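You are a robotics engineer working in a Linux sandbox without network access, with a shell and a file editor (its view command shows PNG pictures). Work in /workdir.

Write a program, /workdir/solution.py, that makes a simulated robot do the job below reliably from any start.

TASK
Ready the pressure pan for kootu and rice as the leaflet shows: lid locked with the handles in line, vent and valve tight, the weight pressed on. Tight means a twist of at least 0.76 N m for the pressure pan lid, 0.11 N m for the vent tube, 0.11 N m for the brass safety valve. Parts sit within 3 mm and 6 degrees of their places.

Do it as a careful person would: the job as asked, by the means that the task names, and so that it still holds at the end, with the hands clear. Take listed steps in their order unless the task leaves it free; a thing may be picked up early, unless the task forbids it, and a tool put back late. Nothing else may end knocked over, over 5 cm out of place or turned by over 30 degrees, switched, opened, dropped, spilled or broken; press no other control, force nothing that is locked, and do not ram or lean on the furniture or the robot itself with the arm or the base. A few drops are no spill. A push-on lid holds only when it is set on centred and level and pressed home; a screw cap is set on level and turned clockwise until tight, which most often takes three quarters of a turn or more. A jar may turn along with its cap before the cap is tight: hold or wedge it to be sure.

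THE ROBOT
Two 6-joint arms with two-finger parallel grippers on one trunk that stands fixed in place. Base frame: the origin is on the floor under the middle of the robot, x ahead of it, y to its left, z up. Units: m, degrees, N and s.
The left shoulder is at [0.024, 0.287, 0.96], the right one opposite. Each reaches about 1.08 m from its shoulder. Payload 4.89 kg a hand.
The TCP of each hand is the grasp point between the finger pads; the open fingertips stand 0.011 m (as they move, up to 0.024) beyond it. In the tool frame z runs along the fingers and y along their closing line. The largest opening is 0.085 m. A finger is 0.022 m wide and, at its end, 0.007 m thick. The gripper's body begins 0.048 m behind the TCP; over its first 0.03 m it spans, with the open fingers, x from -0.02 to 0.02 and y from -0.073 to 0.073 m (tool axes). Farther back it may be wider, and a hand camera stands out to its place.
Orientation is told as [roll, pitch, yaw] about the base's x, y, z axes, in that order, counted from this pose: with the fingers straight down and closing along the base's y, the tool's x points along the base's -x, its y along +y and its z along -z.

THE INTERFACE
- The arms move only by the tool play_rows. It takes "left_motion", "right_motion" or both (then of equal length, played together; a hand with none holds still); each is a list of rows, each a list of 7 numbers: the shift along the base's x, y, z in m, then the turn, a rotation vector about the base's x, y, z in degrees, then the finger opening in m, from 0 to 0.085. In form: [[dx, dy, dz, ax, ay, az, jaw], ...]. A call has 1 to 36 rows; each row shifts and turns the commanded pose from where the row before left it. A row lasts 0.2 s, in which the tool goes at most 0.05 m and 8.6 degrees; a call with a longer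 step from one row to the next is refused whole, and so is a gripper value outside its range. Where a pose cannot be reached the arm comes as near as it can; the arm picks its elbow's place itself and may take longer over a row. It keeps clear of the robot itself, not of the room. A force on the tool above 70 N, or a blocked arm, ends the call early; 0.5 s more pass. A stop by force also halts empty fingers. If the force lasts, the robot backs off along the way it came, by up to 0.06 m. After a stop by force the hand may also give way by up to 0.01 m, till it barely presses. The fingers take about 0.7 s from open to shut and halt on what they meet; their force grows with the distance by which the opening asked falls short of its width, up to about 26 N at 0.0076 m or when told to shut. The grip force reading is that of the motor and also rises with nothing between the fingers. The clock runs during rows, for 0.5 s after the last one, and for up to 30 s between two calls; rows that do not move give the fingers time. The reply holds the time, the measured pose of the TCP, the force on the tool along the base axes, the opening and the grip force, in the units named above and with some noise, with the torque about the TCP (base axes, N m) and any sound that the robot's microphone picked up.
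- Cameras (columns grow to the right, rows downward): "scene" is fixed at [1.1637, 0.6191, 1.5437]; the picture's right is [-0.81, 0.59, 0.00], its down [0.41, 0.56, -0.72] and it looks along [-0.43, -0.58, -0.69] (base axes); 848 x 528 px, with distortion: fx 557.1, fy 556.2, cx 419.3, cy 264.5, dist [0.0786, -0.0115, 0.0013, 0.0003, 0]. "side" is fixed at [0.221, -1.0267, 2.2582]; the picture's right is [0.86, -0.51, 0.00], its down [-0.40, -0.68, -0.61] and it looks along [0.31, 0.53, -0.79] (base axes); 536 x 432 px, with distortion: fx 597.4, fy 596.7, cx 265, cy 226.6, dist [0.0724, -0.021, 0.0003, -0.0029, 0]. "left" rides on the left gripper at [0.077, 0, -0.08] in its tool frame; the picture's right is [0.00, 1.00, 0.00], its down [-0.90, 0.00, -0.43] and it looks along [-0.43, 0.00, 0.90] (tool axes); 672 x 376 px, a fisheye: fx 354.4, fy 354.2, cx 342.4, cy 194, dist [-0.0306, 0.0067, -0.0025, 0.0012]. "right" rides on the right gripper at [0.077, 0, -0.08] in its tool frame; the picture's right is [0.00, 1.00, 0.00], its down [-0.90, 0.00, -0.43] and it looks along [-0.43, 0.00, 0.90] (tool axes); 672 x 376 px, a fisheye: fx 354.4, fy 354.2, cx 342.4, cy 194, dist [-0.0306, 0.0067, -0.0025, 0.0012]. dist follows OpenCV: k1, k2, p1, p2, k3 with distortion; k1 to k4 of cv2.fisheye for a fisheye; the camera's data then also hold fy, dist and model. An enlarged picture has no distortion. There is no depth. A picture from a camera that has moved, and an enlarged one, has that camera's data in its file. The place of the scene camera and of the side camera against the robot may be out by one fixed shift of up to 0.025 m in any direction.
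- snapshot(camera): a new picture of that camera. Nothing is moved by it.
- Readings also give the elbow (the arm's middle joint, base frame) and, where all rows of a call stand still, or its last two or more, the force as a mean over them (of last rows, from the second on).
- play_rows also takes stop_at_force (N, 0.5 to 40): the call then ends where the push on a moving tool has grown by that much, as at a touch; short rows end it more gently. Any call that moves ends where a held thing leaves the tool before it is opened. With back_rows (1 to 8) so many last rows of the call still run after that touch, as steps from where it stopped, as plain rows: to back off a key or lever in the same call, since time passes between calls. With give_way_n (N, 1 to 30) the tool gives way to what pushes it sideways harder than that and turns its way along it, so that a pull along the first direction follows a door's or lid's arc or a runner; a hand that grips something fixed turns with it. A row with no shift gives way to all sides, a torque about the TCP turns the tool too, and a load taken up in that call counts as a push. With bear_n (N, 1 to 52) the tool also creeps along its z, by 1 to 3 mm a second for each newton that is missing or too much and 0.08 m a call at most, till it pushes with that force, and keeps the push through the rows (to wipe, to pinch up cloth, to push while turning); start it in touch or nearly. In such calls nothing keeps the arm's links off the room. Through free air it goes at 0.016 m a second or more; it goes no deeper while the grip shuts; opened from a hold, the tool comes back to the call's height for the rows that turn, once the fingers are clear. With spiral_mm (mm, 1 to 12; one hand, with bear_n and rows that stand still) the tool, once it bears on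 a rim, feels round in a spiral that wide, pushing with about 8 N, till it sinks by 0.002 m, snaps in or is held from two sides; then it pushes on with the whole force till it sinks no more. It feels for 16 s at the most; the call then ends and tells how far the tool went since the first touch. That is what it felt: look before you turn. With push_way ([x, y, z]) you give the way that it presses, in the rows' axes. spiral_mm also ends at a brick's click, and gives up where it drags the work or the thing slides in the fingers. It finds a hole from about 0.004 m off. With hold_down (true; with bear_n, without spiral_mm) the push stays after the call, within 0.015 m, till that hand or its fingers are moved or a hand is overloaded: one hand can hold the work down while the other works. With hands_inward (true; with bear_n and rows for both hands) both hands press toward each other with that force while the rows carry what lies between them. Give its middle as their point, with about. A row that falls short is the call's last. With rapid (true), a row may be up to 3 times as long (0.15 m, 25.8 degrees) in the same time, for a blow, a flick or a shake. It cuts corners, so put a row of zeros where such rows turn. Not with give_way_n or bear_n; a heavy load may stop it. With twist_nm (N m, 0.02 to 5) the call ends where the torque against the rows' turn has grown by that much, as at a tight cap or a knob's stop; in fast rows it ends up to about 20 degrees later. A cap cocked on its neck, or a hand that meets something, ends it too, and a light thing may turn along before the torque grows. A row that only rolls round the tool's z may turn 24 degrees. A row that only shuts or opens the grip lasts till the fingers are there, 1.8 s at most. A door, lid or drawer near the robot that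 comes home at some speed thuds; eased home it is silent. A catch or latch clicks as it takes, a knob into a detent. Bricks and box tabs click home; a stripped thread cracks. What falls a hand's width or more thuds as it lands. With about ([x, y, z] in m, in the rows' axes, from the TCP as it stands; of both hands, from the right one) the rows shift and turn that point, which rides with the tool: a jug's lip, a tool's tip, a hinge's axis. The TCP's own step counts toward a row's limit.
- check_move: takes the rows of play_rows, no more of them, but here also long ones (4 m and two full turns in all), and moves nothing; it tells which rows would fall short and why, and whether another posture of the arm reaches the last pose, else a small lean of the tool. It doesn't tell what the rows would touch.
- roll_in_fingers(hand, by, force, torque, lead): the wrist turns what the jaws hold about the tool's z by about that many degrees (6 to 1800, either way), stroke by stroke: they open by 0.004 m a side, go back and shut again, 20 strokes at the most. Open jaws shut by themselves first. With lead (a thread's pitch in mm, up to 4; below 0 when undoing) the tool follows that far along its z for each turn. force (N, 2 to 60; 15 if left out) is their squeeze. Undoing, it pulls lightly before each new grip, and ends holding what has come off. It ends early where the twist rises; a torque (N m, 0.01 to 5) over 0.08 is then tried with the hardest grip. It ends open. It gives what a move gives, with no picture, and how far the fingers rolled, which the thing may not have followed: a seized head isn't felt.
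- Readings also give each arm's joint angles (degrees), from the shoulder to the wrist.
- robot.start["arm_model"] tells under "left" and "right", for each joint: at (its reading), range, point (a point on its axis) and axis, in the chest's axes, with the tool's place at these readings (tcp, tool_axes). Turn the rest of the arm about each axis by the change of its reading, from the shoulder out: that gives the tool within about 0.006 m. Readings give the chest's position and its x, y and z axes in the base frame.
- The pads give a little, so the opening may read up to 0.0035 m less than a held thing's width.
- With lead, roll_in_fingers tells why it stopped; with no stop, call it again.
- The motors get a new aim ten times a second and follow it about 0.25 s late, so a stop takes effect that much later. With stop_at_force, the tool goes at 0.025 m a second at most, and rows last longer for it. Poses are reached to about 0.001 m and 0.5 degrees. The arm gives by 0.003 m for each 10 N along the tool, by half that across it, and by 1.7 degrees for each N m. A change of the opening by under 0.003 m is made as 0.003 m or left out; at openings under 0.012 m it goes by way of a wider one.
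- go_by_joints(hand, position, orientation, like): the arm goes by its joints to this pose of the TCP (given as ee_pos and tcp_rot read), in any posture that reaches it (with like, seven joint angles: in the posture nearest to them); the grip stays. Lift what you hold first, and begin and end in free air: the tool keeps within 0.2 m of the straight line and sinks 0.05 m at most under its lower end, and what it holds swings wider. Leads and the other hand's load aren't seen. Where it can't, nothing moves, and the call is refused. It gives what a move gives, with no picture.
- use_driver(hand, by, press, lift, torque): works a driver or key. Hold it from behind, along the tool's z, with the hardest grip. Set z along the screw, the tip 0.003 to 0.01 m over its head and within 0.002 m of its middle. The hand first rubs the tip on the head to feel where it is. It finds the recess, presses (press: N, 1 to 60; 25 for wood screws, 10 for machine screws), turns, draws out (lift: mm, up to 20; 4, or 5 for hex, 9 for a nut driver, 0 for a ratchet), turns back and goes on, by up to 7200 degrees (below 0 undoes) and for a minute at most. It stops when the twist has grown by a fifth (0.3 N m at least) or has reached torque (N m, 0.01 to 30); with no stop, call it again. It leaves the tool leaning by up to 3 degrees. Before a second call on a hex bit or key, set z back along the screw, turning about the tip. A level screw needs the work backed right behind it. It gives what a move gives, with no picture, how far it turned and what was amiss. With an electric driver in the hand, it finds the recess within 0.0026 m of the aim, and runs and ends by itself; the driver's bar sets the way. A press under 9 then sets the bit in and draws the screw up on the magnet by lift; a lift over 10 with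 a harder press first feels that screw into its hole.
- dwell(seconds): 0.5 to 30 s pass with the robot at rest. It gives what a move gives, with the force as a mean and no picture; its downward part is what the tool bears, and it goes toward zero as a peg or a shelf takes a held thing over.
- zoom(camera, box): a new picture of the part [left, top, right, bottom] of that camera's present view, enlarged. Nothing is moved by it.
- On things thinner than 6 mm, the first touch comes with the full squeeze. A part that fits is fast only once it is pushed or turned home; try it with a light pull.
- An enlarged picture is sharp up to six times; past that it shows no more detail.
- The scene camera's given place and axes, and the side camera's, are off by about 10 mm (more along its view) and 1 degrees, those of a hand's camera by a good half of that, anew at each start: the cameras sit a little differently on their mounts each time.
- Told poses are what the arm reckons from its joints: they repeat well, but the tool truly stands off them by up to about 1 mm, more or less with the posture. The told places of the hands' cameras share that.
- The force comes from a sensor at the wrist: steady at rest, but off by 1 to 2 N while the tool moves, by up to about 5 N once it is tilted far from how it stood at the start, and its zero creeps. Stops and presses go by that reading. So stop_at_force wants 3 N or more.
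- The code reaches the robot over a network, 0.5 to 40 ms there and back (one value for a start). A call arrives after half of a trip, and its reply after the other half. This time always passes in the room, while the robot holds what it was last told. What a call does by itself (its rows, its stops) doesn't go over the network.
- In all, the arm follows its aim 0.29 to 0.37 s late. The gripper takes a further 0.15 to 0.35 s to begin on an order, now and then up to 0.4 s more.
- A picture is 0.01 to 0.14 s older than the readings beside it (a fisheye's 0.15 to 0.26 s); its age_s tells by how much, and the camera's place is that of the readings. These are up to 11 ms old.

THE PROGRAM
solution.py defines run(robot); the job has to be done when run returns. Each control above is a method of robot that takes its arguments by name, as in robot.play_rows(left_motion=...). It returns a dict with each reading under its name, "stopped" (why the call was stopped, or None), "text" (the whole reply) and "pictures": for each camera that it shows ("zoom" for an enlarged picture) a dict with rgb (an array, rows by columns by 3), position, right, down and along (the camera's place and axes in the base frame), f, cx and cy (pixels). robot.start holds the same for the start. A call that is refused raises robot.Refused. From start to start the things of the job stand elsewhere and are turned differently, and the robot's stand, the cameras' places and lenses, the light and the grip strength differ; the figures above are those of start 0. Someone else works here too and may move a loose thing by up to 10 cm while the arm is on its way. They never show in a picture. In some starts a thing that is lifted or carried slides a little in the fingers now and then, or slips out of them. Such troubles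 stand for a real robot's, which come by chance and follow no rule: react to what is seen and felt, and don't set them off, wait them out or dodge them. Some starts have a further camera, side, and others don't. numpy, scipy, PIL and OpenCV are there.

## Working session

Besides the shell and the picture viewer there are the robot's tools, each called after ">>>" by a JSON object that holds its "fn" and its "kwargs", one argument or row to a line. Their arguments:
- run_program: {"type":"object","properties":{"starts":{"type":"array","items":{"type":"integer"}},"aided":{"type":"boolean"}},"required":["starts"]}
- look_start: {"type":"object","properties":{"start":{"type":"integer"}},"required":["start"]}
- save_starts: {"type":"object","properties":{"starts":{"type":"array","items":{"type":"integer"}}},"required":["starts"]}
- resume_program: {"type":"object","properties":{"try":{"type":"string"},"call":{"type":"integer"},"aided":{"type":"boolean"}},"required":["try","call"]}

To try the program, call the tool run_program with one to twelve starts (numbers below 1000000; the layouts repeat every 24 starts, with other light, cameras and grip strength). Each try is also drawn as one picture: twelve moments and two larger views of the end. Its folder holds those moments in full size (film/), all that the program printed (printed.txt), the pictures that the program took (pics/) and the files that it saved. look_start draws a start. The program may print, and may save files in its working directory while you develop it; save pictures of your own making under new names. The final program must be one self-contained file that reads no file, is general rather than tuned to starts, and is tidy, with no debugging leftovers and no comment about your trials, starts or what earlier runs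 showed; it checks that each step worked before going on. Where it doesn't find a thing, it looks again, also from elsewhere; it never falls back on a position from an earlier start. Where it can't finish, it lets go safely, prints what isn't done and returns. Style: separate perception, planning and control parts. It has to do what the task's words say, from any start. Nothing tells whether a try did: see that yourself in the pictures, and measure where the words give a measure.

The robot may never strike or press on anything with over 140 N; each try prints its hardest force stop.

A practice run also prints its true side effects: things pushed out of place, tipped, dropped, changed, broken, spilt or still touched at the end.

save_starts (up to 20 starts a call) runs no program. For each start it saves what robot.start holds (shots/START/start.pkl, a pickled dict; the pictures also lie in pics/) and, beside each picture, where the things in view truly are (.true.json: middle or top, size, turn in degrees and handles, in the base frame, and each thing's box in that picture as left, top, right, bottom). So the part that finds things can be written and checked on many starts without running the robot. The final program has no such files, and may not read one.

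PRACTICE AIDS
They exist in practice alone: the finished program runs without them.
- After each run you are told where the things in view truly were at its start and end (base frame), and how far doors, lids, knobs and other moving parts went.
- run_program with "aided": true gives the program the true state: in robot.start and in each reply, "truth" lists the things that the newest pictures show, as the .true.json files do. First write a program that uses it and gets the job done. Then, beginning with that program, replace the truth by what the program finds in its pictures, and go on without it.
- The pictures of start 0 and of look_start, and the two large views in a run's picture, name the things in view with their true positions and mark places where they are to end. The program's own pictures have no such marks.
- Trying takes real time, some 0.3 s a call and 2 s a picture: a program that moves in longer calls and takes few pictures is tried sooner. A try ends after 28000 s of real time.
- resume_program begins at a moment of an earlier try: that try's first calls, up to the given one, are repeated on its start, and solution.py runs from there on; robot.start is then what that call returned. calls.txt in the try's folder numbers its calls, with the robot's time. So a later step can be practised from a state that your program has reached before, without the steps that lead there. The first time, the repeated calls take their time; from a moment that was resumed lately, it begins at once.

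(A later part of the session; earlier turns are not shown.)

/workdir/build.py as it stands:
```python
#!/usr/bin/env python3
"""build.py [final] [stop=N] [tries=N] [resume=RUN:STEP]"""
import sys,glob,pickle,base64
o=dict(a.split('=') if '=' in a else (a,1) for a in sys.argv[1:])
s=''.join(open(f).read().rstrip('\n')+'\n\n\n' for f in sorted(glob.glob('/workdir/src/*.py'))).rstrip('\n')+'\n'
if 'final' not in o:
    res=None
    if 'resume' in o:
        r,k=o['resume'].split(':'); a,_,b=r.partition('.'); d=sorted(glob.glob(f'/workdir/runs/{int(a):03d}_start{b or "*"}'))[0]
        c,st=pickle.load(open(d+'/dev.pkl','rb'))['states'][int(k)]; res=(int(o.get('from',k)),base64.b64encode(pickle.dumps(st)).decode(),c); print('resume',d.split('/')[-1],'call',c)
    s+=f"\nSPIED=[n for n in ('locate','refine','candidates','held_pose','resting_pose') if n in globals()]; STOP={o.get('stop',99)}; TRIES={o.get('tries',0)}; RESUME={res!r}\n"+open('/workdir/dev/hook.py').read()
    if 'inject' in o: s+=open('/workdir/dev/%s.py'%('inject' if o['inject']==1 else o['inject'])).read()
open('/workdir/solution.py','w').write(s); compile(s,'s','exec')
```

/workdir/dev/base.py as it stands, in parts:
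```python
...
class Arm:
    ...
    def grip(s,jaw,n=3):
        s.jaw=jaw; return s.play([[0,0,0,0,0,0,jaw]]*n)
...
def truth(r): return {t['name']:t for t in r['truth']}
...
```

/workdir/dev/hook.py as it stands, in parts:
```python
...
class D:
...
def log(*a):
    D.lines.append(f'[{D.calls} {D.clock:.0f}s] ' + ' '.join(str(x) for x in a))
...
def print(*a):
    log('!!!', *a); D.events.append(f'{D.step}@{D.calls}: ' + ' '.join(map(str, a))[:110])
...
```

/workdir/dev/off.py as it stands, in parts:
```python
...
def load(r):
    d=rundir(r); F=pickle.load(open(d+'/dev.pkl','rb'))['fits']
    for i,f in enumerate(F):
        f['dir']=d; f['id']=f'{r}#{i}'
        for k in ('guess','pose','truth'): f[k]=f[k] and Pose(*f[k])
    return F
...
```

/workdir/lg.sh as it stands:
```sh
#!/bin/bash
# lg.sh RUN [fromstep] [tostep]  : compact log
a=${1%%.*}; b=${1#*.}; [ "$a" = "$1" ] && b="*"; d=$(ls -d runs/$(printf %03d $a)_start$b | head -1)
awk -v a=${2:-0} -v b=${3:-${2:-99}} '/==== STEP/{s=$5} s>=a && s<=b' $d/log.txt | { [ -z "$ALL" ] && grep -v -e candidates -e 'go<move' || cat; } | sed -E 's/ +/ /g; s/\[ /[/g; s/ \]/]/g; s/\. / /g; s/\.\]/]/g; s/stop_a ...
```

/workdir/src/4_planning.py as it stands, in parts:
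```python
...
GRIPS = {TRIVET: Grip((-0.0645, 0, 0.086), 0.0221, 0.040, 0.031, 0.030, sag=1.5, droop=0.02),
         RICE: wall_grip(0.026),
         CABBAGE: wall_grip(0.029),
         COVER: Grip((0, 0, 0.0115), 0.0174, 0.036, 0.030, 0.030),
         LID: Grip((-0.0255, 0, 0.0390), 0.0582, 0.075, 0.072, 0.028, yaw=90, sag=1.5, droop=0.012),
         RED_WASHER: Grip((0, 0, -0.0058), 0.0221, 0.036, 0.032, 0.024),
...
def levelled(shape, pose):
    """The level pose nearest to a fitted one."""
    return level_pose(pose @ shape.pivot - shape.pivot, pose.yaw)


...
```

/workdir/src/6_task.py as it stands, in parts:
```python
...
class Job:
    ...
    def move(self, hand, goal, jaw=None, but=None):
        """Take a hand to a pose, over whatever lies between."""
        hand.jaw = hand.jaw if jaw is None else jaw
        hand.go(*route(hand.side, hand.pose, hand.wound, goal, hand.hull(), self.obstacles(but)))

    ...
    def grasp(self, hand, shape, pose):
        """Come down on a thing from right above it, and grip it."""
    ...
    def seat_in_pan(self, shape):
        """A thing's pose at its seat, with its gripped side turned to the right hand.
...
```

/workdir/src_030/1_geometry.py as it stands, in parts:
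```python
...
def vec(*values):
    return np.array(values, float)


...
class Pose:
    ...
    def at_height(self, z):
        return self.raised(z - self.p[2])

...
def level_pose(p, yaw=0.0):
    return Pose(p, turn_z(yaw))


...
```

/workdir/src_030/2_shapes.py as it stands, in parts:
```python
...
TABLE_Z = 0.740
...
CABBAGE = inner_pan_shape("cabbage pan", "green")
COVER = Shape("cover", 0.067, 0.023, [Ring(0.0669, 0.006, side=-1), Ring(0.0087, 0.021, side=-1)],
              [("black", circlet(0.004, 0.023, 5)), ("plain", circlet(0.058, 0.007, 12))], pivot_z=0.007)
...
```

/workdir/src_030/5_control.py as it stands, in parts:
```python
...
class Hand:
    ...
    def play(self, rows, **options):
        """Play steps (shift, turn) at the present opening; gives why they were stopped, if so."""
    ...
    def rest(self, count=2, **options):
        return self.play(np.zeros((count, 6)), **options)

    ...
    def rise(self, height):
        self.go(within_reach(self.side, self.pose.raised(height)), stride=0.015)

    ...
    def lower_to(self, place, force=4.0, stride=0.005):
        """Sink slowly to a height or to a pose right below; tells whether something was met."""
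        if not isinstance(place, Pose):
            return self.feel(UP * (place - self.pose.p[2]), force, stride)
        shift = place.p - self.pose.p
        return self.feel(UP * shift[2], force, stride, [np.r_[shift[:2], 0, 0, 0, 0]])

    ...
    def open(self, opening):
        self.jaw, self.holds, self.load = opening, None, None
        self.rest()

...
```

```bash
cd /workdir && for k in RICE CABBAGE COVER; do python3 tmp/stk.py $k 036; done; ./lg.sh 36.308 4 5 | cut -c1-200 | grep -v -e "resting_pose" -e "refine" -e "locate" -e back_out | sed -E 's/^\[([0-9]+) [^]]*\] /\1 /' | sed -n 8,42p
```

```text
36.284 | e+0.8-2.6 r1.6 z-0.4 t0/T+0-3 r+0-2 z+0 t0 | e+2.3+3.3 r4.6 z-0.9 t0/T+2+3 r+1+3 z+0 t0 | e+1.1+0.6 r1.6 z-0.5 t0/T+1+0 r+0+0 z+0 t0
36.300 | e+0.8-0.8 r1.3 z+0.0 t0/T+0-2 r-1-2 z+0 t0 | e-4.3-1.4 r5.5 z+0.0 t0/T-5-2 r-3-1 z+0 t0 | e+1.0+0.2 r0.3 z+0.0 t0/T+1-1 r+3+0 z+0 t0
36.302 | e-0.6-0.6 r1.6 z-0.5 t0/T-0-2 r-1-1 z+0 t0 | e-0.1-4.4 r4.9 z-0.7 t0/T-0-6 r-1-3 z+0 t0 | e+0.3+0.5 r0.2 z-1.0 t0/T+0-0 r+0+2 z+0 t0
36.304 | e+0.8-0.4 r1.8 z-0.2 t0/T+0+0 r+1-1 z+0 t0 | e+0.3-2.6 r3.7 z-0.1 t0/T+0-3 r+1-3 z+0 t0 | e-0.4+1.8 r0.7 z-0.1 t0/T-1+2 r+0+2 z+0 t0
36.305 | e+0.7-0.5 r0.6 z-0.2 t0/T+0-0 r+0-1 z+0 t0 | e-3.8-2.8 r5.4 z+0.0 t0/T-4-3 r-1-2 z+0 t0 | e+0.7+0.4 r0.3 z-0.5 t0/T+0+1 r+2+2 z+0 t0
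36.308 | e+0.5-0.8 r1.9 z-0.5 t0/T+0-2 r-1-2 z+0 t0 | e-1.3-2.5 r4.3 z-0.4 t0/T-2-3 r-2-1 z+0 t0 | e+1.8+1.3 r0.6 z-0.9 t0/T+2+1 r+1+2 z+0 t0
36.309 | e+0.0-1.7 r1.3 z-0.4 t0/T+0-3 r+0-1 z+0 t0 | e+4.4+1.2 r4.2 z-0.7 t0/T+4+0 r+2+0 z+0 t0 | e+0.2+0.0 r0.7 z-0.5 t0/T+0-1 r-2-1 z+0 t0
36.60 | e+0.9+0.7 r0.4 z+0.6 t0/T+1-0 r+0+0 z+0 t0 | e-3.2+1.6 r4.2 z-0.7 t0/T-3+1 r-2+1 z+0 t0 | e+0.6+0.2 r0.2 z-0.4 t0/T+0-0 r+1+0 z+0 t0
36.284 | e+1.7+0.4 r0.6 z-0.5 t0/T+1+0 r+0+0 z+0 t0 | e+3.0-1.6 r2.9 z-0.7 t0/T+3-2 r+1+0 z+0 t0 | e+1.6-1.4 r2.1 z-0.6 t0/T+1-1 r-1+0 z+0 t0
36.300 | e+1.2+0.8 r0.6 z-0.4 t0/T+1+0 r+0+1 z+0 t0 | e+1.1-0.6 r0.8 z-0.4 t0/T+1+0 r+0-1 z+0 t0 | e+0.4-1.4 r1.7 z-0.5 t0/T+0-2 r+0-2 z+0 t0
36.302 | e+0.7+1.9 r1.5 z-0.6 t0/T+0+2 r+0+1 z+0 t0 | e+1.6-1.4 r2.3 z-0.5 t0/T+2-1 r+1-1 z+0 t0 | e+1.2-1.0 r1.7 z-0.7 t0/T+2-1 r+1-1 z+0 t0
36.304 | e+0.6+2.7 r1.3 z-0.6 t0/T+0+3 r+1+1 z+0 t0 | e+0.6+0.5 r1.6 z-0.5 t0/T+0+1 r+0-1 z+0 t0 | e+0.4+0.8 r1.3 z-0.6 t0/T+0+1 r+0-1 z+0 t0
36.305 | e+0.5-0.7 r1.1 z+1.1 t0/T+0-1 r+0-1 z+2 t2 | e+0.2-0.4 r0.9 z+1.0 t0/T+0-0 r+0-2 z+2 t2 | e-0.2-0.9 r1.6 z+0.8 t0/T-1-2 r-1-2 z+1 t2 | e-1.2-2.1 r3.1 z+1.0 t2/T-1-1 r+0-2 z+1 t2
36.308 | e+1.8+2.8 r1.5 z-0.5 t0/T+1+3 r+0+1 z+0 t0 | e+3.1-0.4 r2.1 z-0.5 t0/T+2+0 r+0-1 z+0 t0 | e+3.5-0.3 r2.3 z-0.5 t0/T+3+0 r+1+0 z+0 t0 | e+3.7-0.4 r2.5 z-0.6 t0/T+3-1 r+0-1 z+0 t0
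36.309 | e+2.4+1.9 r2.9 z-0.5 t2/T+0+1 r+0+2 z+0 t0 | e-0.9-2.4 r2.6 z+1.4 t0/T-2-2 r-2-1 z+2 t3 | e-0.9-1.6 r1.9 z+1.4 t0/T-2-2 r-2-1 z+2 t2 | e-1.3-1.7 r2.3 z+1.6 t0/T-2-1 r-2-1 z+2 t2
36.60 | e+0.3+1.4 r1.2 z-0.2 t0/T+0+2 r+0+1 z+0 t0 | e-1.0+0.1 r1.6 z+0.0 t2/T-1-1 r+0-1 z+0 t0 | e-0.4+0.0 r1.0 z-0.4 t0/T-1-0 r+0+0 z+0 t0
36.284 | e+1.9-1.3 r0.3 z-0.3 t0/T+2-1 r+0+0 z+0 t0
36.300 | e+0.8-1.3 r0.4 z-0.1 t0/T+0-1 r+0+1 z+0 t0
36.302 | e+1.0-0.6 r0.4 z-0.5 t0/T+1-0 r-1+1 z+0 t0
36.304 | e+1.8+1.1 r1.4 z+0.7 t1/T+1+2 r+1+1 z+1 t1 | e+0.2+1.0 r0.3 z+0.7 t0/T+0+2 r+0+1 z+2 t0 | e+0.2+1.9 r1.1 z+1.1 t0/T+0+2 r+0+1 z+2 t0 | e-0.1+0.7 r0.5 z+0.8 t0/T-1+1 r-1-1 z+2 t0
36.305 | e+0.1-0.2 r2.3 z+1.1 t2/T+0+1 r+1+2 z+2 t2 | e+0.0-0.2 r2.2 z+2.4 t1/T+0+1 r+1+2 z+3 t2 | e-0.3-0.4 r1.9 z+1.9 t2/T-1-0 r+0+1 z+3 t2 | e-0.7-1.1 r1.1 z+1.6 t1/T-0-0 r+0+1 z+2 t2
36.308 | e+3.8-0.1 r0.3 z-0.1 t0/T+3+0 r+0+1 z+0 t0 | e+2.3+0.1 r1.5 z+0.7 t0/T+2+0 r+0+0 z+1 t1 | e+2.7+0.4 r1.3 z+1.2 t0/T+2+0 r+0+0 z+2 t0 | e+2.2+0.5 r1.7 z+2.5 t0/T+1+0 r-1+0 z+2 t0
36.309 | e-1.1-0.3 r1.4 z+1.8 t2/T-0+0 r+1+1 z+3 t2 | e-1.3-1.4 r0.3 z+1.4 t1/T-1-1 r+1+0 z+3 t2 | e-0.5-0.9 r1.1 z+1.2 t2/T-1+0 r+1+1 z+3 t2 | e-1.1-1.2 r0.5 z+1.3 t0/T-0-1 r+1+0 z+3 t2
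36.60 | e+0.7+0.6 r1.3 z+2.1 t1/T-1+1 r+0+1 z+2 t2 | e+0.2+0.1 r0.6 z+1.0 t1/T-1-0 r+0+0 z+1 t1 | e+0.7+0.1 r1.1 z+0.8 t1/T-1-0 r+0+0 z+1 t1 | e+0.4-0.2 r0.8 z+0.9 t0/T-1-0 r+0+0 z+2 t0
102 R lower_to<set_down {sf: 5.5} [803.8 -19.5 843.5] [-0.1 0.7 -2.2] w3.5 F [-0.4 -0.6 1] => CABBAGE[807 44 791] y-97 t0
103 R open<leave [804.3 -19.1 843.2] [-0.5 0.8 -2.2] w13.3 F [0.2 0.2 3.2] => PAN[805.6 41.7 740] y178 t0 CABBAGE[807 45 791] y-97 t0
109 LEAN CABBAGE [807.3 45.6 790.9] [-0 0.1 0]
109 MISS CABBAGE 0.95
111 R lower_to<grasp {sf: 4.0} [805.2 -17.7 843.6] [-2.4 -0.1 -2.3] w11.9 F [-0.2 0.1 1] 
112 R shut<grasp [805.1 -17.6 843.8] [-1.9 0 -2.1] w3.5 F [-0.8 0.4 0.9] => TRIVET[806 42 745] y177 t0 RICE[808 44 752] y-97 t0 CABBAGE[808 45 791] y-98 t0
113 R go<lift_in_pan [805 -20.4 845] [-2 -0.1 -2.2] w3.5 F [-0.5 1.6 0.4] => RICE[808 43 752] y-97 t0 CABBAGE[809 42 792] y-98 t1
114 R lower_to<shift_in_pan {sf: 3} [804.4 -20.9 844.3] [-1.9 -0.1 -2.3] w3.5 F [-0.3 1.6 1.2] => CABBAGE[808 42 791] y-98 t0
115 R open<leave [804.9 -20.3 844.4] [-2.3 0.1 -2.3] w12.3 F [0.2 2.1 0.5] 
121 LEAN CABBAGE [808.5 41.9 790.7] [-0 0.1 0]
121 MISS CABBAGE 0.79
123 R lower_to<grasp {sf: 4.0} [806.4 -20.2 843.8] [-2.3 0 -2.5] w11.9 F [-0.2 0.3 0.6] 
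124 R shut<grasp [806.1 -20 843.9] [-1.8 0.1 -2.2] w3.2 F [-1.3 0.1 0.9] => RICE[808 43 752] y-98 t0 CABBAGE[810 43 791] y-100 t0
125 R go<lift_in_pan [805.1 -21.4 845.2] [-2 0 -2.4] w3.2 F [-0.4 1.6 -0.3] => RICE[808 42 752] y-98 t0 CABBAGE[809 42 792] y-100 t1
126 R lower_to<shift_in_pan {sf: 3} [804.6 -21.2 844.7] [-1.9 0 -2.5] w3.2 F [-0.2 -0.7 0.8] => CABBAGE[809 42 791] y-100 t1
127 R open<leave [804.5 -20.8 845] [-2.4 0.3 -2.4] w12.3 F [0.1 1.5 0.6] => CABBAGE[809 42 791] y-100 t0
133 LEAN CABBAGE [809.1 41.9 790.7] [-0 -0 0]
133 MISS CABBAGE 0.95
135 R lower_to<grasp {sf: 4.0} [806.8 -19.8 843.5] [-2.5 0 -2.4] w12.3 F [-0.3 0 1] {stopped: touch} 
136 R go<rise [806.7 -19.7 845.8] [-2.5 0 -2.4] w12.3 F [-0.4 -0 0.4] 
137 R shut<grasp [806.4 -19.5 846] [-2.1 0.1 -2.1] w2.4 F [-1.5 -0.1 0.5] => TRIVET[807 42 745] y177 t0 RICE[809 43 752] y-98 t0 CABBAGE[810 43 791] y-102 t0
138 R go<lift_in_pan [804.6 -20.5 846.8] [-2.2 -0.1 -2.4] w2.4 F [-0 0.7 -0.1] => RICE[809 42 752] y-99 t0 CABBAGE[809 42 792] y-103 t1
139 R lower_to<shift_in_pan {sf: 3} [804.2 -21 846.7] [-2.2 -0.1 -2.4] w2.4 F [0.3 1.3 0] => RICE[809 42 752] y-98 t0
140 R open<leave [804.1 -20.4 846.6] [-2.6 0.2 -2.4] w12.3 F [-0.1 1.8 0.2] => RICE[809 42 752] y-99 t0 CABBAGE[809 41 791] y-103 t0
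146 LEAN CABBAGE [809.2 41.7 790.9] [-0.1 0.1 0]
146 MISS CABBAGE 0.95
146 ==== STEP 5 the cover on the cabbage pan
151 R lower_to<grasp {sf: 4.0} [877.2 -378.8 780.1] [0 0 -0.1] w36.4 F [-0.4 0.1 0.6] 
152 R shut<grasp [877.2 -378.8 780.1] [0 0 -0.1] w17.8 F [-0.4 0 0.7] => COVER[877 -379 744] y-93 t0
153 R go<rise [877 -378.8 804.5] [0 0 -0.1] w17.8 F [-0.6 -0.2 -0.3] => COVER[877 -379 769] y-93 t0
155 #77 held_pose COVER 041_right [808.6 42.8 870.3] y-2.1 t0.2 e0.85 c0.91 dg [-0.3 0 0.4] err [0.6 -0.2 0.3] 0.0 0.1s
156 R go<set_down [808 41.8 905.6] [0.2 0.3 -2.7] w17.8 F [-0 0.1 -0.5] => COVER[808 42 869] y-96 t0
157 R lower_to<set_down {sf: 5.0} [808.4 42.7 874.4] [0.2 0.3 -2.7] w17.8 F [-0.4 -0.1 0] => COVER[808 43 838] y-96 t0
158 R lower_to<set_down {sf: 4.0} [809.4 41.6 866.1] [0.2 0.2 -2.7] w17.8 F [-0.6 0.1 -1.4] {stopped: touch} => TRIVET[807 42 745] y177 t0 COVER[809 42 830] y-96 t0
159 R open<leave [809.6 41.8 867.2] [0.2 0.2 -2.7] w29.7 F [-0.2 -0 -0.2] => TRIVET[807 41 745] y177 t0
```

```bash
cd /workdir && for s in 308 304; do echo $s; ./lg.sh 36.$s 5 5 | cut -c1-200 | grep -v -e "resting_pose" -e "refine" -e "locate" -e MISS | grep -v -E 'back_out[^=]*$' | sed -E 's/^\[([0-9]+) [^]]*\] /\1 /' | sed -n 7,24p; done; ls runs/036_start304/pics | tail -32 | grep png | tr '\n' ' '; cat mont.py
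```

```text
308
157 R lower_to<set_down {sf: 5.0} [808.4 42.7 874.4] [0.2 0.3 -2.7] w17.8 F [-0.4 -0.1 0] => COVER[808 43 838] y-96 t0
158 R lower_to<set_down {sf: 4.0} [809.4 41.6 866.1] [0.2 0.2 -2.7] w17.8 F [-0.6 0.1 -1.4] {stopped: touch} => TRIVET[807 42 745] y177 t0 COVER[809 42 830] y-96 t0
159 R open<leave [809.6 41.8 867.2] [0.2 0.2 -2.7] w29.7 F [-0.2 -0 -0.2] => TRIVET[807 41 745] y177 t0
165 LEAN COVER [809.2 41.8 829.9] [0.1 -0 0]
167 R lower_to<grasp {sf: 4.0} [809 41.4 865] [-0.2 -0.1 -2.2] w30.4 F [-0.1 -0.1 0.8] 
168 R shut<grasp [809 41.3 865.2] [-0.2 -0.1 -2.2] w17.8 F [-0.1 -0 0.8] => COVER[809 41 830] y-96 t0
169 R go<lift_in_pan [808 43.3 867.3] [-0.2 -0.1 -2.2] w17.8 F [0.3 -0.3 -3.1] => CABBAGE[808 43 792] y-103 t0 COVER[808 43 832] y-96 t0
170 R lower_to<shift_in_pan {sf: 3} [807.6 42.1 866.6] [-0.2 0 -2.2] w17.8 F [0.8 0.5 -1.5] => CABBAGE[808 42 791] y-103 t0 COVER[807 42 831] y-96 t0
171 R open<leave [807.6 42.1 867.1] [-0.2 0 -2.2] w29.7 F [0.2 -0 -0.1] => COVER[808 42 830.5] y-96 t1
177 LEAN COVER [807.8 42.1 830.9] [0.1 0.3 -0]
179 R lower_to<grasp {sf: 4.0} [807.9 42.3 865.9] [-0.1 0.7 -2.3] w30.1 F [0.2 -0.1 0.7] 
180 R shut<grasp [807.9 42.3 866] [-0.1 0.7 -2.3] w17.8 F [0.2 -0.2 0.9] => TRIVET[807 42 745] y177 t0
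181 R go<lift_in_pan [807.8 42.4 870] [0 0.2 -2.3] w17.8 F [0.1 -0.1 -0.3] => COVER[808 42 834] y-96 t0
182 R lower_to<shift_in_pan {sf: 3} [808 42.2 866.8] [0 0.2 -2.3] w17.8 F [-0.1 -0.1 1.5] {stopped: touch} => COVER[808 42 831] y-96 t0
183 R open<leave [808 42.2 866.7] [0 0.2 -2.3] w29.7 F [-0 -0.3 1] 
189 LEAN COVER [808.4 42.5 831.5] [0.2 -0 0]
191 R lower_to<grasp {sf: 4.0} [808.6 42.1 866.9] [0.1 -0.3 -2.2] w30.1 F [0.1 -0.4 0.6] 
192 R shut<grasp [808.6 42.1 867] [0.1 -0.3 -2.2] w17.8 F [0.1 -0.2 1.1] => TRIVET[807 41 745] y177 t0
304
160 R lower_to<set_down {sf: 5.0} [801.7 22.1 874.4] [0 -0.2 -0.4] w18.1 F [0.3 -0.4 -0.7] => COVER[801 22 837] y-89 t0
161 R lower_to<set_down {sf: 4.0} [802.2 21.8 868.3] [0 -0.1 -0.4] w18.1 F [-0.2 -0.1 0.1] {stopped: touch} => COVER[801 22 830.5] y-89 t1
162 R open<leave [802.2 21.9 869.3] [0 -0.1 -0.4] w30.0 F [-0 -0.3 -0.2] 
168 LEAN COVER [802.5 22 832.5] [-0 -0.6 0]
170 R lower_to<grasp {sf: 4.0} [802.6 21.4 865.7] [0.2 -0.5 -0.9] w30.0 F [0.1 -0.1 -0.1] 
171 R shut<grasp [802.6 21.5 865.8] [0.2 -0.5 -0.9] w18.1 F [0.1 -0.1 0.3] => COVER[801 21 830.5] y-89 t1
172 R go<lift_in_pan [801 22.2 869.9] [-0.1 -0.1 -0.9] w18.1 F [0.2 -0.1 -0.8] => COVER[799 22 834] y-89 t0
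173 R lower_to<shift_in_pan {sf: 3} [801.3 21.6 866.2] [-0.1 -0.1 -0.9] w18.1 F [0.3 -0.5 0.9] => COVER[800 22 830] y-89 t0
174 R open<leave [801.4 21.5 865.2] [0.4 0.2 -0.9] w30.0 F [0.1 -0.3 0] => COVER[800 22 831] y-89 t0
180 LEAN COVER [801.1 21.9 832.5] [-0.1 -0.3 0]
182 R lower_to<grasp {sf: 4.0} [801.9 22.5 866.8] [-0.1 -0.1 -0.5] w29.6 F [0.2 -0.6 0] 
183 R shut<grasp [801.9 22.5 866.9] [-0.1 -0.1 -0.5] w18.1 F [0.3 -0.5 0.1] 
184 R go<lift_in_pan [801.4 20.9 869.9] [-0.1 -0.1 -0.5] w18.1 F [-0.1 -0.3 -1] => COVER[799 21 834] y-89 t0
185 R lower_to<shift_in_pan {sf: 3} [801.7 22.6 867.4] [-0.1 -0.1 -0.5] w18.1 F [0.6 -0.6 0] => COVER[800 22 831] y-89 t0
186 R open<leave [801.8 22.6 866.4] [-0.1 -0.1 -0.5] w30.0 F [0.1 -0.2 -0.1] 
192 LEAN COVER [801 22.7 833.1] [-0.1 -0.3 0]
194 R lower_to<grasp {sf: 4.0} [801.1 22.7 866.4] [0.1 -0.4 -0.5] w29.6 F [-0.1 -0.5 0.2] 
195 R shut<grasp [801.1 22.7 866.4] [0.1 -0.4 -0.5] w18.1 F [0.1 -0.4 0.3] => CABBAGE[800 22 791] y-92 t0 COVER[800 23 831] y-89 t0
153_zoom.png 166_zoom.png 168_zoom.png 180_zoom.png 182_zoom.png 185_zoom.png 187_right.png 192_right.png 201_zoom.png 203_zoom.png 214_zoom.png 216_zoom.png 227_zoom.png 229_zoom.png 240_zoom.png 242_zoom.png import sys, cv2, numpy as np
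def mont(files, cols, w, out, labels=None):
    ims=[]
    for i,f in enumerate(files):
        im=cv2.imread(f) if isinstance(f,str) else f
        im=cv2.resize(im,(w,int(im.shape[0]*w/im.shape[1])),interpolation=cv2.INTER_AREA if im.shape[1]>w else cv2.INTER_CUBIC)
        if labels: cv2.putText(im,str(labels[i]),(4,16),0,0.55,(0,0,255),2)
        ims.append(im)
    h=max(i.shape[0] for i in ims)
    rows=(len(ims)+cols-1)//cols
    M=np.zeros((rows*h,cols*w,3),np.uint8)
    for i,im in enumerate(ims):
        M[(i//cols)*h:(i//cols)*h+im.shape[0],(i%cols)*w:(i%cols+1)*w]=im
    cv2.imwrite(out,M)
if __name__=='__main__':
    mont(sys.argv[4:],int(sys.argv[2]),int(sys.argv[3]),sys.argv[1],[f.split('/')[-1] for f in sys.argv[4:]])
```

```bash
cd /workdir && grep -h -o "'heard': '[^']*'" runs/03[0256]*/log.txt | sort | uniq -c | sort -rn | head; for d in runs/03[256]*; do awk '/==== STEP/{s=$5} s==5 && /heard/' $d/log.txt | cut -c1-250; done | head -5; cat dev/x_depth.py | head -30; python3 - <<'E'
import json,glob
f=sorted(glob.glob('/workdir/shots/0/pics/*.true.json'))
for x in f[:2]:
    d=json.load(open(x))
    for t in (d if isinstance(d,list) else d.get('things',d)):
        if 'cover' in str(t)[:80] or 'cabbage' in str(t)[:80]: print(t)
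E
```

```text
     22 'heard': 'snap'
      1 'heard': 'thud'
[126 286s] R go<move  [ 927.4 -326.4  906.6] [0. 0. 0.] w0.0 F [-0.8 -0.1  0.1] T [0.02, -0.13, -0.01] {'stopped': 'stopped in row 8 (right hand): the held thing left the tool; the commanded pose is now the measured one', 'heard': 'thud'} => COVER[ 9

def run(robot):
    a=Arm(robot,'right'); out=[]
    def T(): 
        t=truth(robot.snapshot(camera='right'))['rice pan']; return t
    t=T(); c=np.array(t['centre'])
    a.to([c[0],c[1]-.0645,a.p[2]],DOWN,rest=2)
    a.rel([0,0,.7985-a.p[2]],step=.005,stop_at_force=4)
    a.grip(.0125)
    a.rel([0,0,-.012],step=.001,stop_at_force=3); print('probe z',a.p[2],a.F,a.r['stopped'] and 'touch')
    zmin=a.p[2]+.0007; a.rel([0,0,.03],jaw=.022,step=.01,rest=2)
    for phase in (0,4,11):
      for z in (.7995,.7975,.7955,.793):
        if z<zmin-.002: continue
        t=T(); c=np.array(t['centre']); y=(t['yaw']-phase+11.25)%22.5-11.25
        p=c+rz(y)@vec(0,-.0645,0)
        a.to([*p[:2],.83],rz(y)@DOWN,rest=2); a.rel([0,0,max(z,zmin)-a.p[2]],step=.005,stop_at_force=4); z0=a.p[2]
        a.grip(0); w0=a.width; f0=a.F[2]; a.rel([0,0,.045],step=.012,rest=5); t=T()
        print(phase,'z%.4f F%.1f w%.1f>%.1f g%.1f'%(z0,f0,w0*1e3,a.width*1e3,a.r['right_finger_force']),'tilt',t.get('tilt'),'yaw',t['yaw'])
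        a.rel([0,0,z0-a.p[2]],step=.005,stop_at_force=6); a.grip(.022); a.rel([0,0,.03],step=.015,rest=1)
{'name': 'cabbage pan', 'centre': [0.94, -0.3, 0.766], 'size': [0.132, 0.132, 0.044], 'yaw': -92.0, 'tilt': 0, 'foot_top_z': [0.744, 0.788], 'box': [87, 284, 154, 351]}
{'name': 'flat pan cover', 'centre': [0.926, -0.48, 0.755], 'size': [0.134, 0.134, 0.023], 'yaw': -92.0, 'tilt': 0, 'foot_top_z': [0.744, 0.767], 'box': [43, 270, 89, 321]}
{'name': 'cabbage pan', 'centre': [0.94, -0.3, 0.766], 'size': [0.132, 0.132, 0.044], 'yaw': -92.0, 'tilt': 0, 'foot_top_z': [0.744, 0.788], 'box': [272, 316, 361, 386]}
{'name': 'flat pan cover', 'centre': [0.926, -0.48, 0.755], 'size': [0.134, 0.134, 0.023], 'yaw': -92.0, 'tilt': 0, 'foot_top_z': [0.744, 0.767], 'box': [216, 314, 252, 360]}
```

```bash
cd /workdir && cat > dev/inj3.py <<'E'
def probe(self, *_):
    h = self.right; grip = GRIPS[COVER]; lying = self.known[COVER]; seat = self.seat_in_pan(COVER)
    pose = levelled(COVER, lying @ level_pose([0, 0, 0], seat.yaw - lying.yaw))
    self.move(h, (pose @ grip.tool).at_height(TABLE_Z + 0.16), grip.release)
    self.grasp(h, COVER, pose)
    for k in range(2):
        for push in (2, 4, 7, 12, 20, 30, 45):
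            h.rest(7, bear_n=push); log('PUSH', push, D.truth[COVER]['foot_top_z'], D.truth[COVER]['centre'])
        for i in range(22):
            h.play([vec(0, 0, .001, 0, 0, 0)] + [np.zeros(6)] * 2)
        if k == 0:
            for i in range(12):
                h.play([vec(0, 0, -.001, 0, 0, 0)] + [np.zeros(6)] * 2)
                if h.force[2] > 1: break
    h.lower_to(h.pose.p[2] - .015, 3, .001)
    h.open(grip.release); h.rise(.03)
Job.get_ready = probe
E
./build.py resume=36.304:6 stop=7 inject=inj3
```

```text
resume 036_start304 call 204
```

>>> {"fn": "resume_program", "kwargs": {
  "try": "036_start304",
  "call": 204,
  "aided": true
}}

```text
start 304: the program ran to its end; ended at 564 s after 67 calls; force stops 0; side effects: none; picture: runs/037_start304/film.png
truly, at the start (base frame, m): pressure pan middle [0.85, 0.001, 0.796], turned -179.0 degrees; lifting trivet middle [0.772, -0.22, 0.794], turned -89.0 degrees; rice pan middle [0.766, -0.418, 0.766], turned -89.0 degrees; cabbage pan middle [0.945, -0.234, 0.766], turned -89.0 degrees; flat pan cover middle [0.939, -0.414, 0.755], turned -89.0 degrees; red washer middle [0.737, 0.455, 0.754], turned -90.0 degrees; black washer middle [0.737, 0.315, 0.754], turned -90.0 degrees; pressure pan lid middle [0.897, 0.316, 0.769], turned -90.0 degrees; vent tube middle [0.737, 0.385, 0.765], turned -90.0 degrees; brass safety valve middle [0.737, 0.245, 0.752], turned -90.0 degrees; small whistle weight middle [0.737, 0.175, 0.767], turned -90.0 degrees
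truly, at the end (base frame, m): pressure pan middle [0.733, 0.02, 0.796], turned -180.0 degrees; lifting trivet middle [0.799, 0.021, 0.795], turned 0.0 degrees; rice pan middle [0.801, 0.023, 0.774], turned -90.0 degrees; cabbage pan middle [0.8, 0.022, 0.813], turned -92.0 degrees; flat pan cover middle [0.799, 0.021, 0.841], turned -89.0 degrees; red washer middle [0.737, 0.455, 0.754], turned -90.0 degrees; black washer middle [0.737, 0.315, 0.754], turned -90.0 degrees; pressure pan lid middle [0.897, 0.316, 0.769], turned -90.0 degrees; vent tube middle [0.737, 0.385, 0.765], turned -90.0 degrees; brass safety valve middle [0.737, 0.245, 0.752], turned -90.0 degrees; small whistle weight middle [0.737, 0.175, 0.767], turned -90.0 degrees; teal tray middle [0.847, 0.315, 0.748], turned -90.0 degrees; teal tray middle [0.852, -0.316, 0.746], turned -89.0 degrees; leaflet middle [1.175, -0.023, 0.873], turned -92.0 degrees
 | calls 271 pics 2 236s
```

```bash
cd /workdir && ./lg.sh 37 | sed -E 's/^\[([0-9]+) [^]]*\] /\1 /; s/probe<[^ ]*//; s/\] \[[^]]*\] w/] w/' | cut -c1-170 | grep -v PUSH | head -80
```

```text
206 ==== STEP 6 the left hands camera checked
208 R lower_to<grasp {sf: 4.0} [801.9 21.5 866.1] w30.0 F [-0.1 -0.2 0] 
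209 R shut<grasp [801.9 21.6 866.2] w18.1 F [0.3 -0.3 0.2] => COVER[799 22 831] y-89 t0
210 R  {bear_n: 2} [802.1 21.8 865.2] w18.1 F [0.2 -0.5 1.5] => COVER[799 22 830] y-89 t0
211 R  {bear_n: 4} [802.1 21.8 865.1] w18.1 F [-0.1 -0.8 3.8] => COVER[799 22 830] y-89 t0
212 R  {bear_n: 7} [802.2 21.9 865.1] w18.1 F [-0.6 -1 6.5] 
213 R  {bear_n: 12} [802.2 21.9 865.1] w18.1 F [-0.6 -0.9 11.3] => COVER[800 22 830] y-89 t0
214 R  {bear_n: 20} [802.3 21.9 863.6] w18.1 F [-0.2 -0.6 17.7] 
215 R  {bear_n: 30} [802.4 22 863.5] w18.1 F [-1.4 -1.2 28.1] => RICE[800 23 752] y-90 t0 CABBAGE[801 22 791] y-92 t0
216 R  {bear_n: 45} [802.8 22.2 863.3] w18.1 F [-4.3 -2.7 42.5] => RICE[801 23 752] y-90 t0
217 R  [802.8 22.1 863.3] w18.1 F [-1.9 -1.4 39.7] 
218 R  [803 22 863.1] w18.1 F [-1.9 -1.3 41.3] 
219 R  [803.2 22 863.1] w18.1 F [-4.2 -2.7 40] => COVER[801 22 830] y-89 t0
220 R  [803.2 22 863.1] w18.1 F [-1.4 -1 38] 
221 R  [803.4 22 863.1] w18.1 F [-3.6 -2.3 36.6] => CABBAGE[802 22 791] y-92 t0
222 R  [803.3 22 863.1] w18.1 F [0.1 -2.3 34.5] => CABBAGE[801 22 791] y-92 t0
223 R  [803.3 22 863.1] w18.1 F [-0.4 -0.5 32.8] 
224 R  [803.3 22 863.1] w18.1 F [0.8 -1.8 31] 
225 R  [803.3 22 863.1] w18.1 F [0.2 -0.1 29.3] 
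226 R  [803.3 22 863.1] w18.1 F [0.5 0.1 27.6] 
227 R  [803.2 22 863.1] w18.1 F [1.7 -1.3 25.8] 
228 R  [803.3 22.1 863.1] w18.1 F [-1.3 -1.2 24.5] 
229 R  [803.2 22 863.2] w18.1 F [1.3 0.6 22.5] 
230 R  [803.3 22 863.2] w18.1 F [-0.6 -0.6 21.1] 
231 R  [803.2 21.9 863.2] w18.1 F [2 0.9 19.1] 
232 R  [803.3 21.9 863.2] w18.1 F [0.1 -0.3 17.6] 
233 R  [803.2 22.1 863.2] w18.1 F [1.3 -1.7 15.9] 
234 R  [803.2 22 863.2] w18.1 F [0.8 -0.1 14.2] => COVER[800 22 830] y-89 t0
235 R  [803.1 22 863.2] w18.1 F [1.1 0.2 12.6] 
236 R  [803.1 22 863.2] w18.1 F [1.4 0.3 10.9] 
237 R  [803 21.9 863.2] w18.1 F [1.7 0.5 9.2] 
238 R  [802.9 21.8 863.3] w18.1 F [2.1 0.7 7.4] => RICE[801 22 752] y-90 t0
239 R  [802.8 21.8 863.3] w18.1 F [1.9 0.6 8.9] => RICE[800 22 752] y-90 t0
240 R  {bear_n: 2} [802.5 21.7 863.3] w18.1 F [1.7 0.3 3.2] => CABBAGE[800 22 791] y-92 t0
241 R  {bear_n: 4} [802.5 21.8 863.3] w18.1 F [0.2 -0.6 3.9] 
242 R  {bear_n: 7} [802.4 21.7 863.3] w18.1 F [0.4 -0.5 6.4] 
243 R  {bear_n: 12} [802.5 21.8 863.3] w18.1 F [-0.5 -1 11.1] 
244 R  {bear_n: 20} [802.5 21.8 863.3] w18.1 F [0.1 -0.5 18.5] 
245 R  {bear_n: 30} [802.7 21.9 863.2] w18.1 F [-1.4 -1.3 28.2] => RICE[801 22 752] y-90 t0 CABBAGE[801 22 791] y-92 t0
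246 R  {bear_n: 45} [802.9 22 863.1] w18.1 F [-4.5 -3 42.4] => RICE[801 23 752] y-90 t0
247 R  [803.1 22 863.1] w18.1 F [-2.6 -2.6 40.2] => COVER[801 22 830] y-89 t0
248 R  [803.1 22 863.1] w18.1 F [-1.6 -3.3 41.2] 
249 R  [803.3 22.1 863.1] w18.1 F [-3.8 -4.8 39.6] => TRIVET[800 20 745] y0 t0
250 R  [803.3 22 863.1] w18.1 F [-1.7 -1.4 37.7] 
251 R  [803.3 22.1 863.1] w18.1 F [-0.2 -2.5 36] => TRIVET[800 21 745] y0 t0
252 R  [803.3 22.1 863.1] w18.1 F [0.1 -2.4 34.3] 
253 R  [803.3 22.1 863.1] w18.1 F [-0.5 -0.7 32.5] 
254 R  [803.3 22.2 863.1] w18.1 F [0.8 -2 30.9] 
255 R  [803.2 22.1 863.1] w18.1 F [0.3 -0.2 29.2] 
256 R  [803.3 22.2 863.1] w18.1 F [-1.5 -1.4 27.8] 
257 R  [803.2 22.1 863.1] w18.1 F [1.2 0.2 25.9] 
258 R  [803.1 22.1 863.1] w18.1 F [1.6 0.5 24.2] 
259 R  [803.3 22.1 863.1] w18.1 F [-0.7 -1 22.6] 
260 R  [803.1 22 863.1] w18.1 F [2 0.6 20.8] => COVER[800 22 830] y-89 t0
261 R  [803.2 22.1 863.1] w18.1 F [-0.2 -0.7 19.2] => COVER[801 22 830] y-89 t0
262 R  [803.2 22.1 863.2] w18.1 F [-0 -0.6 17.5] 
263 R  [803 22.1 863.2] w18.1 F [3.7 -0.4 15.6] => COVER[800 22 830] y-89 t0
264 R  [803.1 22.1 863.2] w18.1 F [0.5 -0.3 14.1] 
265 R  [803 22.1 863.2] w18.1 F [0.9 -0.1 12.4] 
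266 R  [803 22.1 863.2] w18.1 F [1.2 0.1 10.7] 
267 R  [802.9 22 863.2] w18.1 F [1.6 0.2 8.9] 
268 R  [802.8 22 863.2] w18.1 F [1.9 0.4 7.3] 
269 R lower_to<probe {sf: 3} [802.8 21.9 863.3] w18.1 F [1.1 -0.3 1.2] {stopped: touch} => TRIVET[799 21 745] y0 t0
270 R open<probe [801.9 21.5 863.5] w29.6 F [0.6 -0.2 -0.1] => CABBAGE[800 22 791] y-92 t0 COVER[799 21 830] y-89 t0
271 R go<rise [801.7 21.3 893.3] w29.6 F [0.8 -0.3 -0.6] 
```

```bash
cd /workdir && cat > dev/inj3.py <<'E'
def probe(self, *_):
    h = self.right; grip = GRIPS[COVER]; lying = self.known[COVER]; seat = self.seat_in_pan(COVER)
    pose = levelled(COVER, lying @ level_pose([0, 0, 0], seat.yaw - lying.yaw))
    self.move(h, (pose @ grip.tool).at_height(TABLE_Z + 0.16), grip.release)
    self.grasp(h, COVER, pose); z0 = h.pose.p[2]
    def st(): return '%.1f/%.1f/%d,%d,%d' % (h.pose.p[2] * 1e3 - 860, h.force[2], D.truth[COVER]['foot_top_z'][0] * 1e3 - 829.9, D.truth[COVER]['centre'][2] * 1e3 - 840.9, D.truth[CABBAGE]['centre'][2] * 1e3 - 812.9)
    for push in (1.5, 3, 5, 8, 14, 25, 45):
        out = [st()]
        h.rest(7, bear_n=push); out.append(st())
        h.open(grip.release); h.rest(3); out += ['open', st()]
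        h.jaw = 0; h.rest(3)
        for i in range(7):
            h.play([vec(0, 0, .0012, 0, 0, 0)] + [np.zeros(6)] * 2); out.append(st())
        h.lower_to(z0 + .001, 3, .001); h.open(grip.release); h.rest(3); out += ['free', st()]; h.jaw = 0; h.rest(3)
        log('PUSH', push, *out, h.heard)
    h.open(grip.release); h.rise(.03)
Job.get_ready = probe
E
./build.py resume=36.304:6 stop=7 inject=inj3
```

```text
resume 036_start304 call 204
```

>>> {"fn": "resume_program", "kwargs": {
  "try": "036_start304",
  "call": 204,
  "aided": true
}}

```text
start 304: the program ran to its end; ended at 635 s after 113 calls; force stops 0; side effects: none; picture: runs/038_start304/film.png
truly, at the start (base frame, m): pressure pan middle [0.85, 0.001, 0.796], turned -179.0 degrees; lifting trivet middle [0.772, -0.22, 0.794], turned -89.0 degrees; rice pan middle [0.766, -0.418, 0.766], turned -89.0 degrees; cabbage pan middle [0.945, -0.234, 0.766], turned -89.0 degrees; flat pan cover middle [0.939, -0.414, 0.755], turned -89.0 degrees; red washer middle [0.737, 0.455, 0.754], turned -90.0 degrees; black washer middle [0.737, 0.315, 0.754], turned -90.0 degrees; pressure pan lid middle [0.897, 0.316, 0.769], turned -90.0 degrees; vent tube middle [0.737, 0.385, 0.765], turned -90.0 degrees; brass safety valve middle [0.737, 0.245, 0.752], turned -90.0 degrees; small whistle weight middle [0.737, 0.175, 0.767], turned -90.0 degrees
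truly, at the end (base frame, m): pressure pan middle [0.733, 0.02, 0.796], turned -180.0 degrees; lifting trivet middle [0.8, 0.021, 0.795], turned 0.0 degrees; rice pan middle [0.801, 0.023, 0.774], turned -90.0 degrees; cabbage pan middle [0.801, 0.022, 0.813], turned -92.0 degrees; flat pan cover middle [0.801, 0.021, 0.841], turned -89.0 degrees; red washer middle [0.737, 0.455, 0.754], turned -90.0 degrees; black washer middle [0.737, 0.315, 0.754], turned -90.0 degrees; pressure pan lid middle [0.897, 0.316, 0.769], turned -90.0 degrees; vent tube middle [0.737, 0.385, 0.765], turned -90.0 degrees; brass safety valve middle [0.737, 0.245, 0.752], turned -90.0 degrees; small whistle weight middle [0.737, 0.175, 0.767], turned -90.0 degrees; teal tray middle [0.847, 0.315, 0.748], turned -90.0 degrees; teal tray middle [0.852, -0.316, 0.746], turned -89.0 degrees; leaflet middle [1.175, -0.023, 0.873], turned -92.0 degrees
 | calls 317 pics 2 286s
```

```bash
cd /workdir && ./lg.sh 38 | grep -e PUSH -e '!!!' -e Error
```

```text
[224 494s] PUSH 1.5 6.5/0.2/1,2,0 5.8/1.4/0,1,0 open 5.7/-0.0/0,1,0 5.9/-1.9/0,1,0 7.9/-1.1/2,3,0 8.6/-0.6/3,4,0 10.0/-0.7/4,5,0 11.2/-0.8/5,6,0 12.1/-1.0/6,7,0 14.0/-1.2/8,9,0 free 7.3/-0.3/1,2,0 
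[239 517s] PUSH 3 7.3/-0.3/1,2,0 5.9/2.5/0,0,0 open 4.9/0.1/0,0,0 5.1/-1.8/0,1,0 6.5/-2.2/1,2,0 8.3/-1.1/3,4,0 8.9/-1.1/4,5,0 10.1/-1.1/5,6,0 11.7/-0.9/7,7,0 12.6/-1.1/8,8,0 free 8.0/0.0/1,1,0 
[254 540s] PUSH 5 8.0/0.1/1,1,0 7.3/4.3/0,0,0 open 7.3/-0.2/0,0,0 7.3/2.0/0,0,0 7.4/0.4/0,0,0 7.5/-2.2/0,1,0 8.7/-2.5/1,2,0 10.6/-1.3/3,4,0 11.5/-1.1/4,5,0 13.3/-0.9/6,7,0 free 6.8/-0.3/0,1,0 
[269 561s] PUSH 8 6.8/-0.3/0,1,0 6.5/7.3/0,0,0 open 6.5/-0.2/0,0,0 6.5/4.9/0,0,0 6.5/5.1/0,0,0 6.5/2.3/0,0,0 6.5/0.6/0,0,0 6.7/-2.1/0,1,0 8.3/-2.4/1,2,0 10.0/-1.1/3,4,0 free 7.2/-0.2/2,2,0 
[284 583s] PUSH 14 7.2/-0.1/2,2,0 3.7/11.2/0,0,0 open 3.7/-0.0/0,0,0 3.7/10.9/0,0,0 3.7/10.4/0,0,0 3.7/7.0/0,0,0 3.7/5.2/0,0,0 3.7/3.5/0,0,0 3.7/2.4/0,0,0 3.7/0.4/0,0,0 free 8.1/-0.7/0,1,0 
[299 606s] PUSH 25 8.1/-0.5/0,1,0 3.4/17.1/0,0,0 open 3.6/-0.2/0,0,0 3.5/20.6/0,0,0 3.5/20.4/0,0,0 3.5/18.7/0,0,0 3.5/16.9/0,0,0 3.5/15.1/0,0,0 3.5/12.0/0,0,0 3.5/10.1/0,0,0 free 3.0/3.0/0,0,0 
[314 630s] PUSH 45 3.9/4.1/0,0,0 3.2/33.4/0,0,0 open 3.4/-0.5/0,0,0 3.2/39.8/0,0,0 3.2/41.4/0,0,0 3.2/38.1/0,0,0 3.2/36.4/0,0,0 3.2/34.5/0,0,0 3.2/32.8/0,0,0 3.2/31.1/0,0,0 free 3.3/-0.3/0,0,0 
```

```bash
cd /workdir && ./lg.sh 36.305 3 4 | cut -c1-200 | grep -v -e "resting_pose" -e "refine" -e MISS | grep -v -E 'back_out[^=]*$' | sed -E 's/^\[([0-9]+) [^]]*\] /\1 /' | grep -B8 -A7 'held_pose CAB'; for d in runs/03[56]*; do r=${d:6:2}; s=${d#*start}; ./lg.sh $r.$s 4 4 | grep -e 'sf: 5.5' -e 'sf: 6.5' -e 'held_pose' | head -3 | sed -E 's/.*err (\[[^]]*\]).*/\1/; s/.*sf: 6.5\} \[[^]]*\] \[([^ ]*) [^]]*\].*(CABBAGE.*)/roll \1 \2/; s/.*sf: 5.5\} \[[^ ]* [^ ]* ([^]]*)\] \[[^]]*\]/\1/; s/(TRIVET|PAN)\[[^]]*\] y[^ ]* t0 //g; s/ y-[0-9]+//g; s/CABBAGE/C/g; s/\{stopped: //' | tr '\n' ' '; echo $s; done
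```

```text
86 R go<nudge_rice [800.6 44.4 899.7] [-0.4 -0.2 34.7] w0.0 F [-0.5 0.2 -0.1] 
90 #47 locate RICE 027_zoom [805.2 46.9 751.5] y1.7 t0.0 e0.88 c0.93 dg [-0 -0.2 -0.5] err [-0.8 -1.1 -0.5] -0.0 0.3s
90 #48 locate PAN 027_zoom [804.5 46.5 740] y-178.4 t0.1 e0.67 c0.89 dg [-0.4 -0.5 0] err [-1.1 -0.8 0] -0.4 0.2s
90 ==== STEP 4 the cabbage pan on the rice pan
94 #51 locate CABBAGE 029_right [886.8 -198.9 743.7] y-0.0 t0.2 e0.78 c0.78 dg [-0.3 -0.7 -0.1] err [-1.2 -0.9 -0.3] -0.0 0.1s
95 R lower_to<grasp {sf: 4.0} [887.1 -262.6 797] [0.3 -0.1 -0.1] w22.3 F [0.1 0.1 0.3] 
96 R shut<grasp [887.1 -262.7 796.9] [0.2 -0.1 -0.1] w3.6 F [0.2 0.1 0.5] => CABBAGE[887 -198 744] y-86 t0
97 R go<rise [887.2 -262.9 822.1] [0.3 0 -0.1] w3.6 F [-0.2 0.3 -2.6] => CABBAGE[887 -199 768] y-86 t0
99 #52 held_pose CABBAGE 030_right [804.5 47.9 868] y1.8 t0.6 e0.72 c0.72 dg [-0.3 0.3 -1.5] err [0.5 0.9 -1] 0.0 0.2s
99 #53 locate PAN 030_right [804.3 46.9 739.9] y-178.2 t0.1 e0.81 c0.47 dg [-0.6 -0.1 -0.1] err [-1.3 -0.4 -0.1] -0.2 0.2s
100 R go<set_down [807.7 -16 922.7] [-1.6 0.4 1.7] w3.6 F [-0.3 0.2 -2.7] => CABBAGE[805 47 867] y-84 t2
101 R lower_to<set_down {sf: 6.5} [808.9 -16.1 859] [-1.6 0.4 1.7] w3.6 F [-0.2 0.2 -2.9] => CABBAGE[806 47 804] y-84 t2
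102 R lower_to<set_down {sf: 5.5} [808.6 -16.7 847.3] [-1.4 0.3 1.8] w3.6 F [-0.5 0.1 -1.7] {stopped: touch} => TRIVET[804 47 745] y2 t0 CABBAGE[806 47 793] y-84 t2
103 R open<leave [808.2 -15.8 847.4] [-1.7 0.6 1.8] w12.8 F [-0.8 1.7 -0.2] => TRIVET[804 46 745] y2 t0 CABBAGE[806 46 793] y-84 t2
104 R go<back_out_of_pan [808 -16.5 889.3] [-1.8 0.7 1.8] w12.8 F [-0.3 0.1 -0.2] => RICE[806 47 752] y-85 t0
109 #56 locate CABBAGE 032_zoom [805.1 45.4 792.1] y1.6 t0.0 e0.99 c0.75 dg [-0.4 -1.2 1.1] err [-0.9 -0.6 -0.9] -0.0 0.3s
[0.6 -0.8 -1.1] roll -0.4 C[799 16 804] t2 844.6 w4.1 F [-1.6 -0.2 -2.1] => C[800 16 791] t0 112
[-0.9 -0.6 -0.3] roll -1.2 C[813 48 802] t3 844.9 w3.6 F [0.1 -0.8 -0.2] => C[812 49 791] t0 284
[-0.7 1.1 -1.3] roll -0.4 C[804 25 804] t2 843.4 w3.5 F [-1 -1.5 -0.1] => C[804 26 791] t0 285
[1.2 0.2 0.2] roll -0.8 C[794 84 803] t2 844.5 w4.1 F [0.4 0.5 1.4] => C[794 85 791] t0 300
[-0.8 -0.5 -1.1] roll -1 C[801 24 804] t2 845.2 w4.1 F [0.2 -0.6 -0.8] => C[801 25 792] t1 301
[0.3 -0.3 -0.3] roll -0.8 C[798 79 803] t2 843.8 w3.6 F [-0.6 -1.5 1.7] => C[799 81 791] t0 302
[1 -0.9 -0.1] roll -1.5 C[766 -37 802] t2 845.2 w4.0 F [0.1 -0.3 -0.5] touch} => C[766 -36 791] t0 303
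[0.8 -0.6 1.6] roll -0.7 C[800 21 801] t2 845.7 w4.0 F [0.3 -0.2 -1.6] touch} => RICE[800 20 752] t0 C[800 22 791] t0 304
[-0.3 -0.5 -1.5] roll -0.9 C[812 48 803] t2 843.3 w3.6 F [-0.2 -0.2 1.4] => C[811 47 791] t0 305
[-0.7 -0.1 -1] roll -2.2 C[784 -9 802] t3 844.5 w3.8 F [-0.6 -0.4 1.3] => C[784 -9 791] t0 306
[0.1 0.1 0.2] roll -0.9 C[795 16 803] t2 844.4 w3.9 F [0.2 -0.5 -0.5] touch} => RICE[796 16 752] t0 C[796 18 791] t0 307
60
[0.3 -0.7 1] roll -0.1 C[805 44 803] t2 848.4 w2.8 F [0.4 0.5 -1.5] touch} => C[806 44 791] t0 284
[0.5 -0.1 0.3] roll -0.2 C[789 76 801] t1 845.2 w4.1 F [0.4 0.1 -1.1] touch} => C[789 76 791] t0 300
[0.9 -1 -0.7] roll -0.4 C[782 86 803] t1 843.6 w3.6 F [0.1 0.3 -0.9] => C[783 86 791] t0 302
[0.5 -0.3 0.6] roll -1.1 C[800 22 801] t3 845.9 w4.0 F [0.2 -0.4 -1.7] touch} => C[800 23 791] t0 304
[0.5 0.9 -1] roll -1.6 C[806 47 804] t2 847.3 w3.6 F [-0.5 0.1 -1.7] touch} => C[806 47 793] t2 305
[1 0.4 -0.3] roll -0.5 C[806 43 802] t2 843.5 w3.5 F [-0.4 -0.6 1] => C[807 44 791] t0 308
[0 0.7 -0.2] roll -2.1 C[806 29 802] t3 843.8 w3.5 F [-0.8 -0.9 1.3] => C[806 31 791] t0 309
[1 -0.2 -0.8] roll 0 C[786 83 805] t4 851.7 w2.9 F [1.5 -0.1 -0.8] => RICE[786 83 752] t0 C[786 84 794] t2 60
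```

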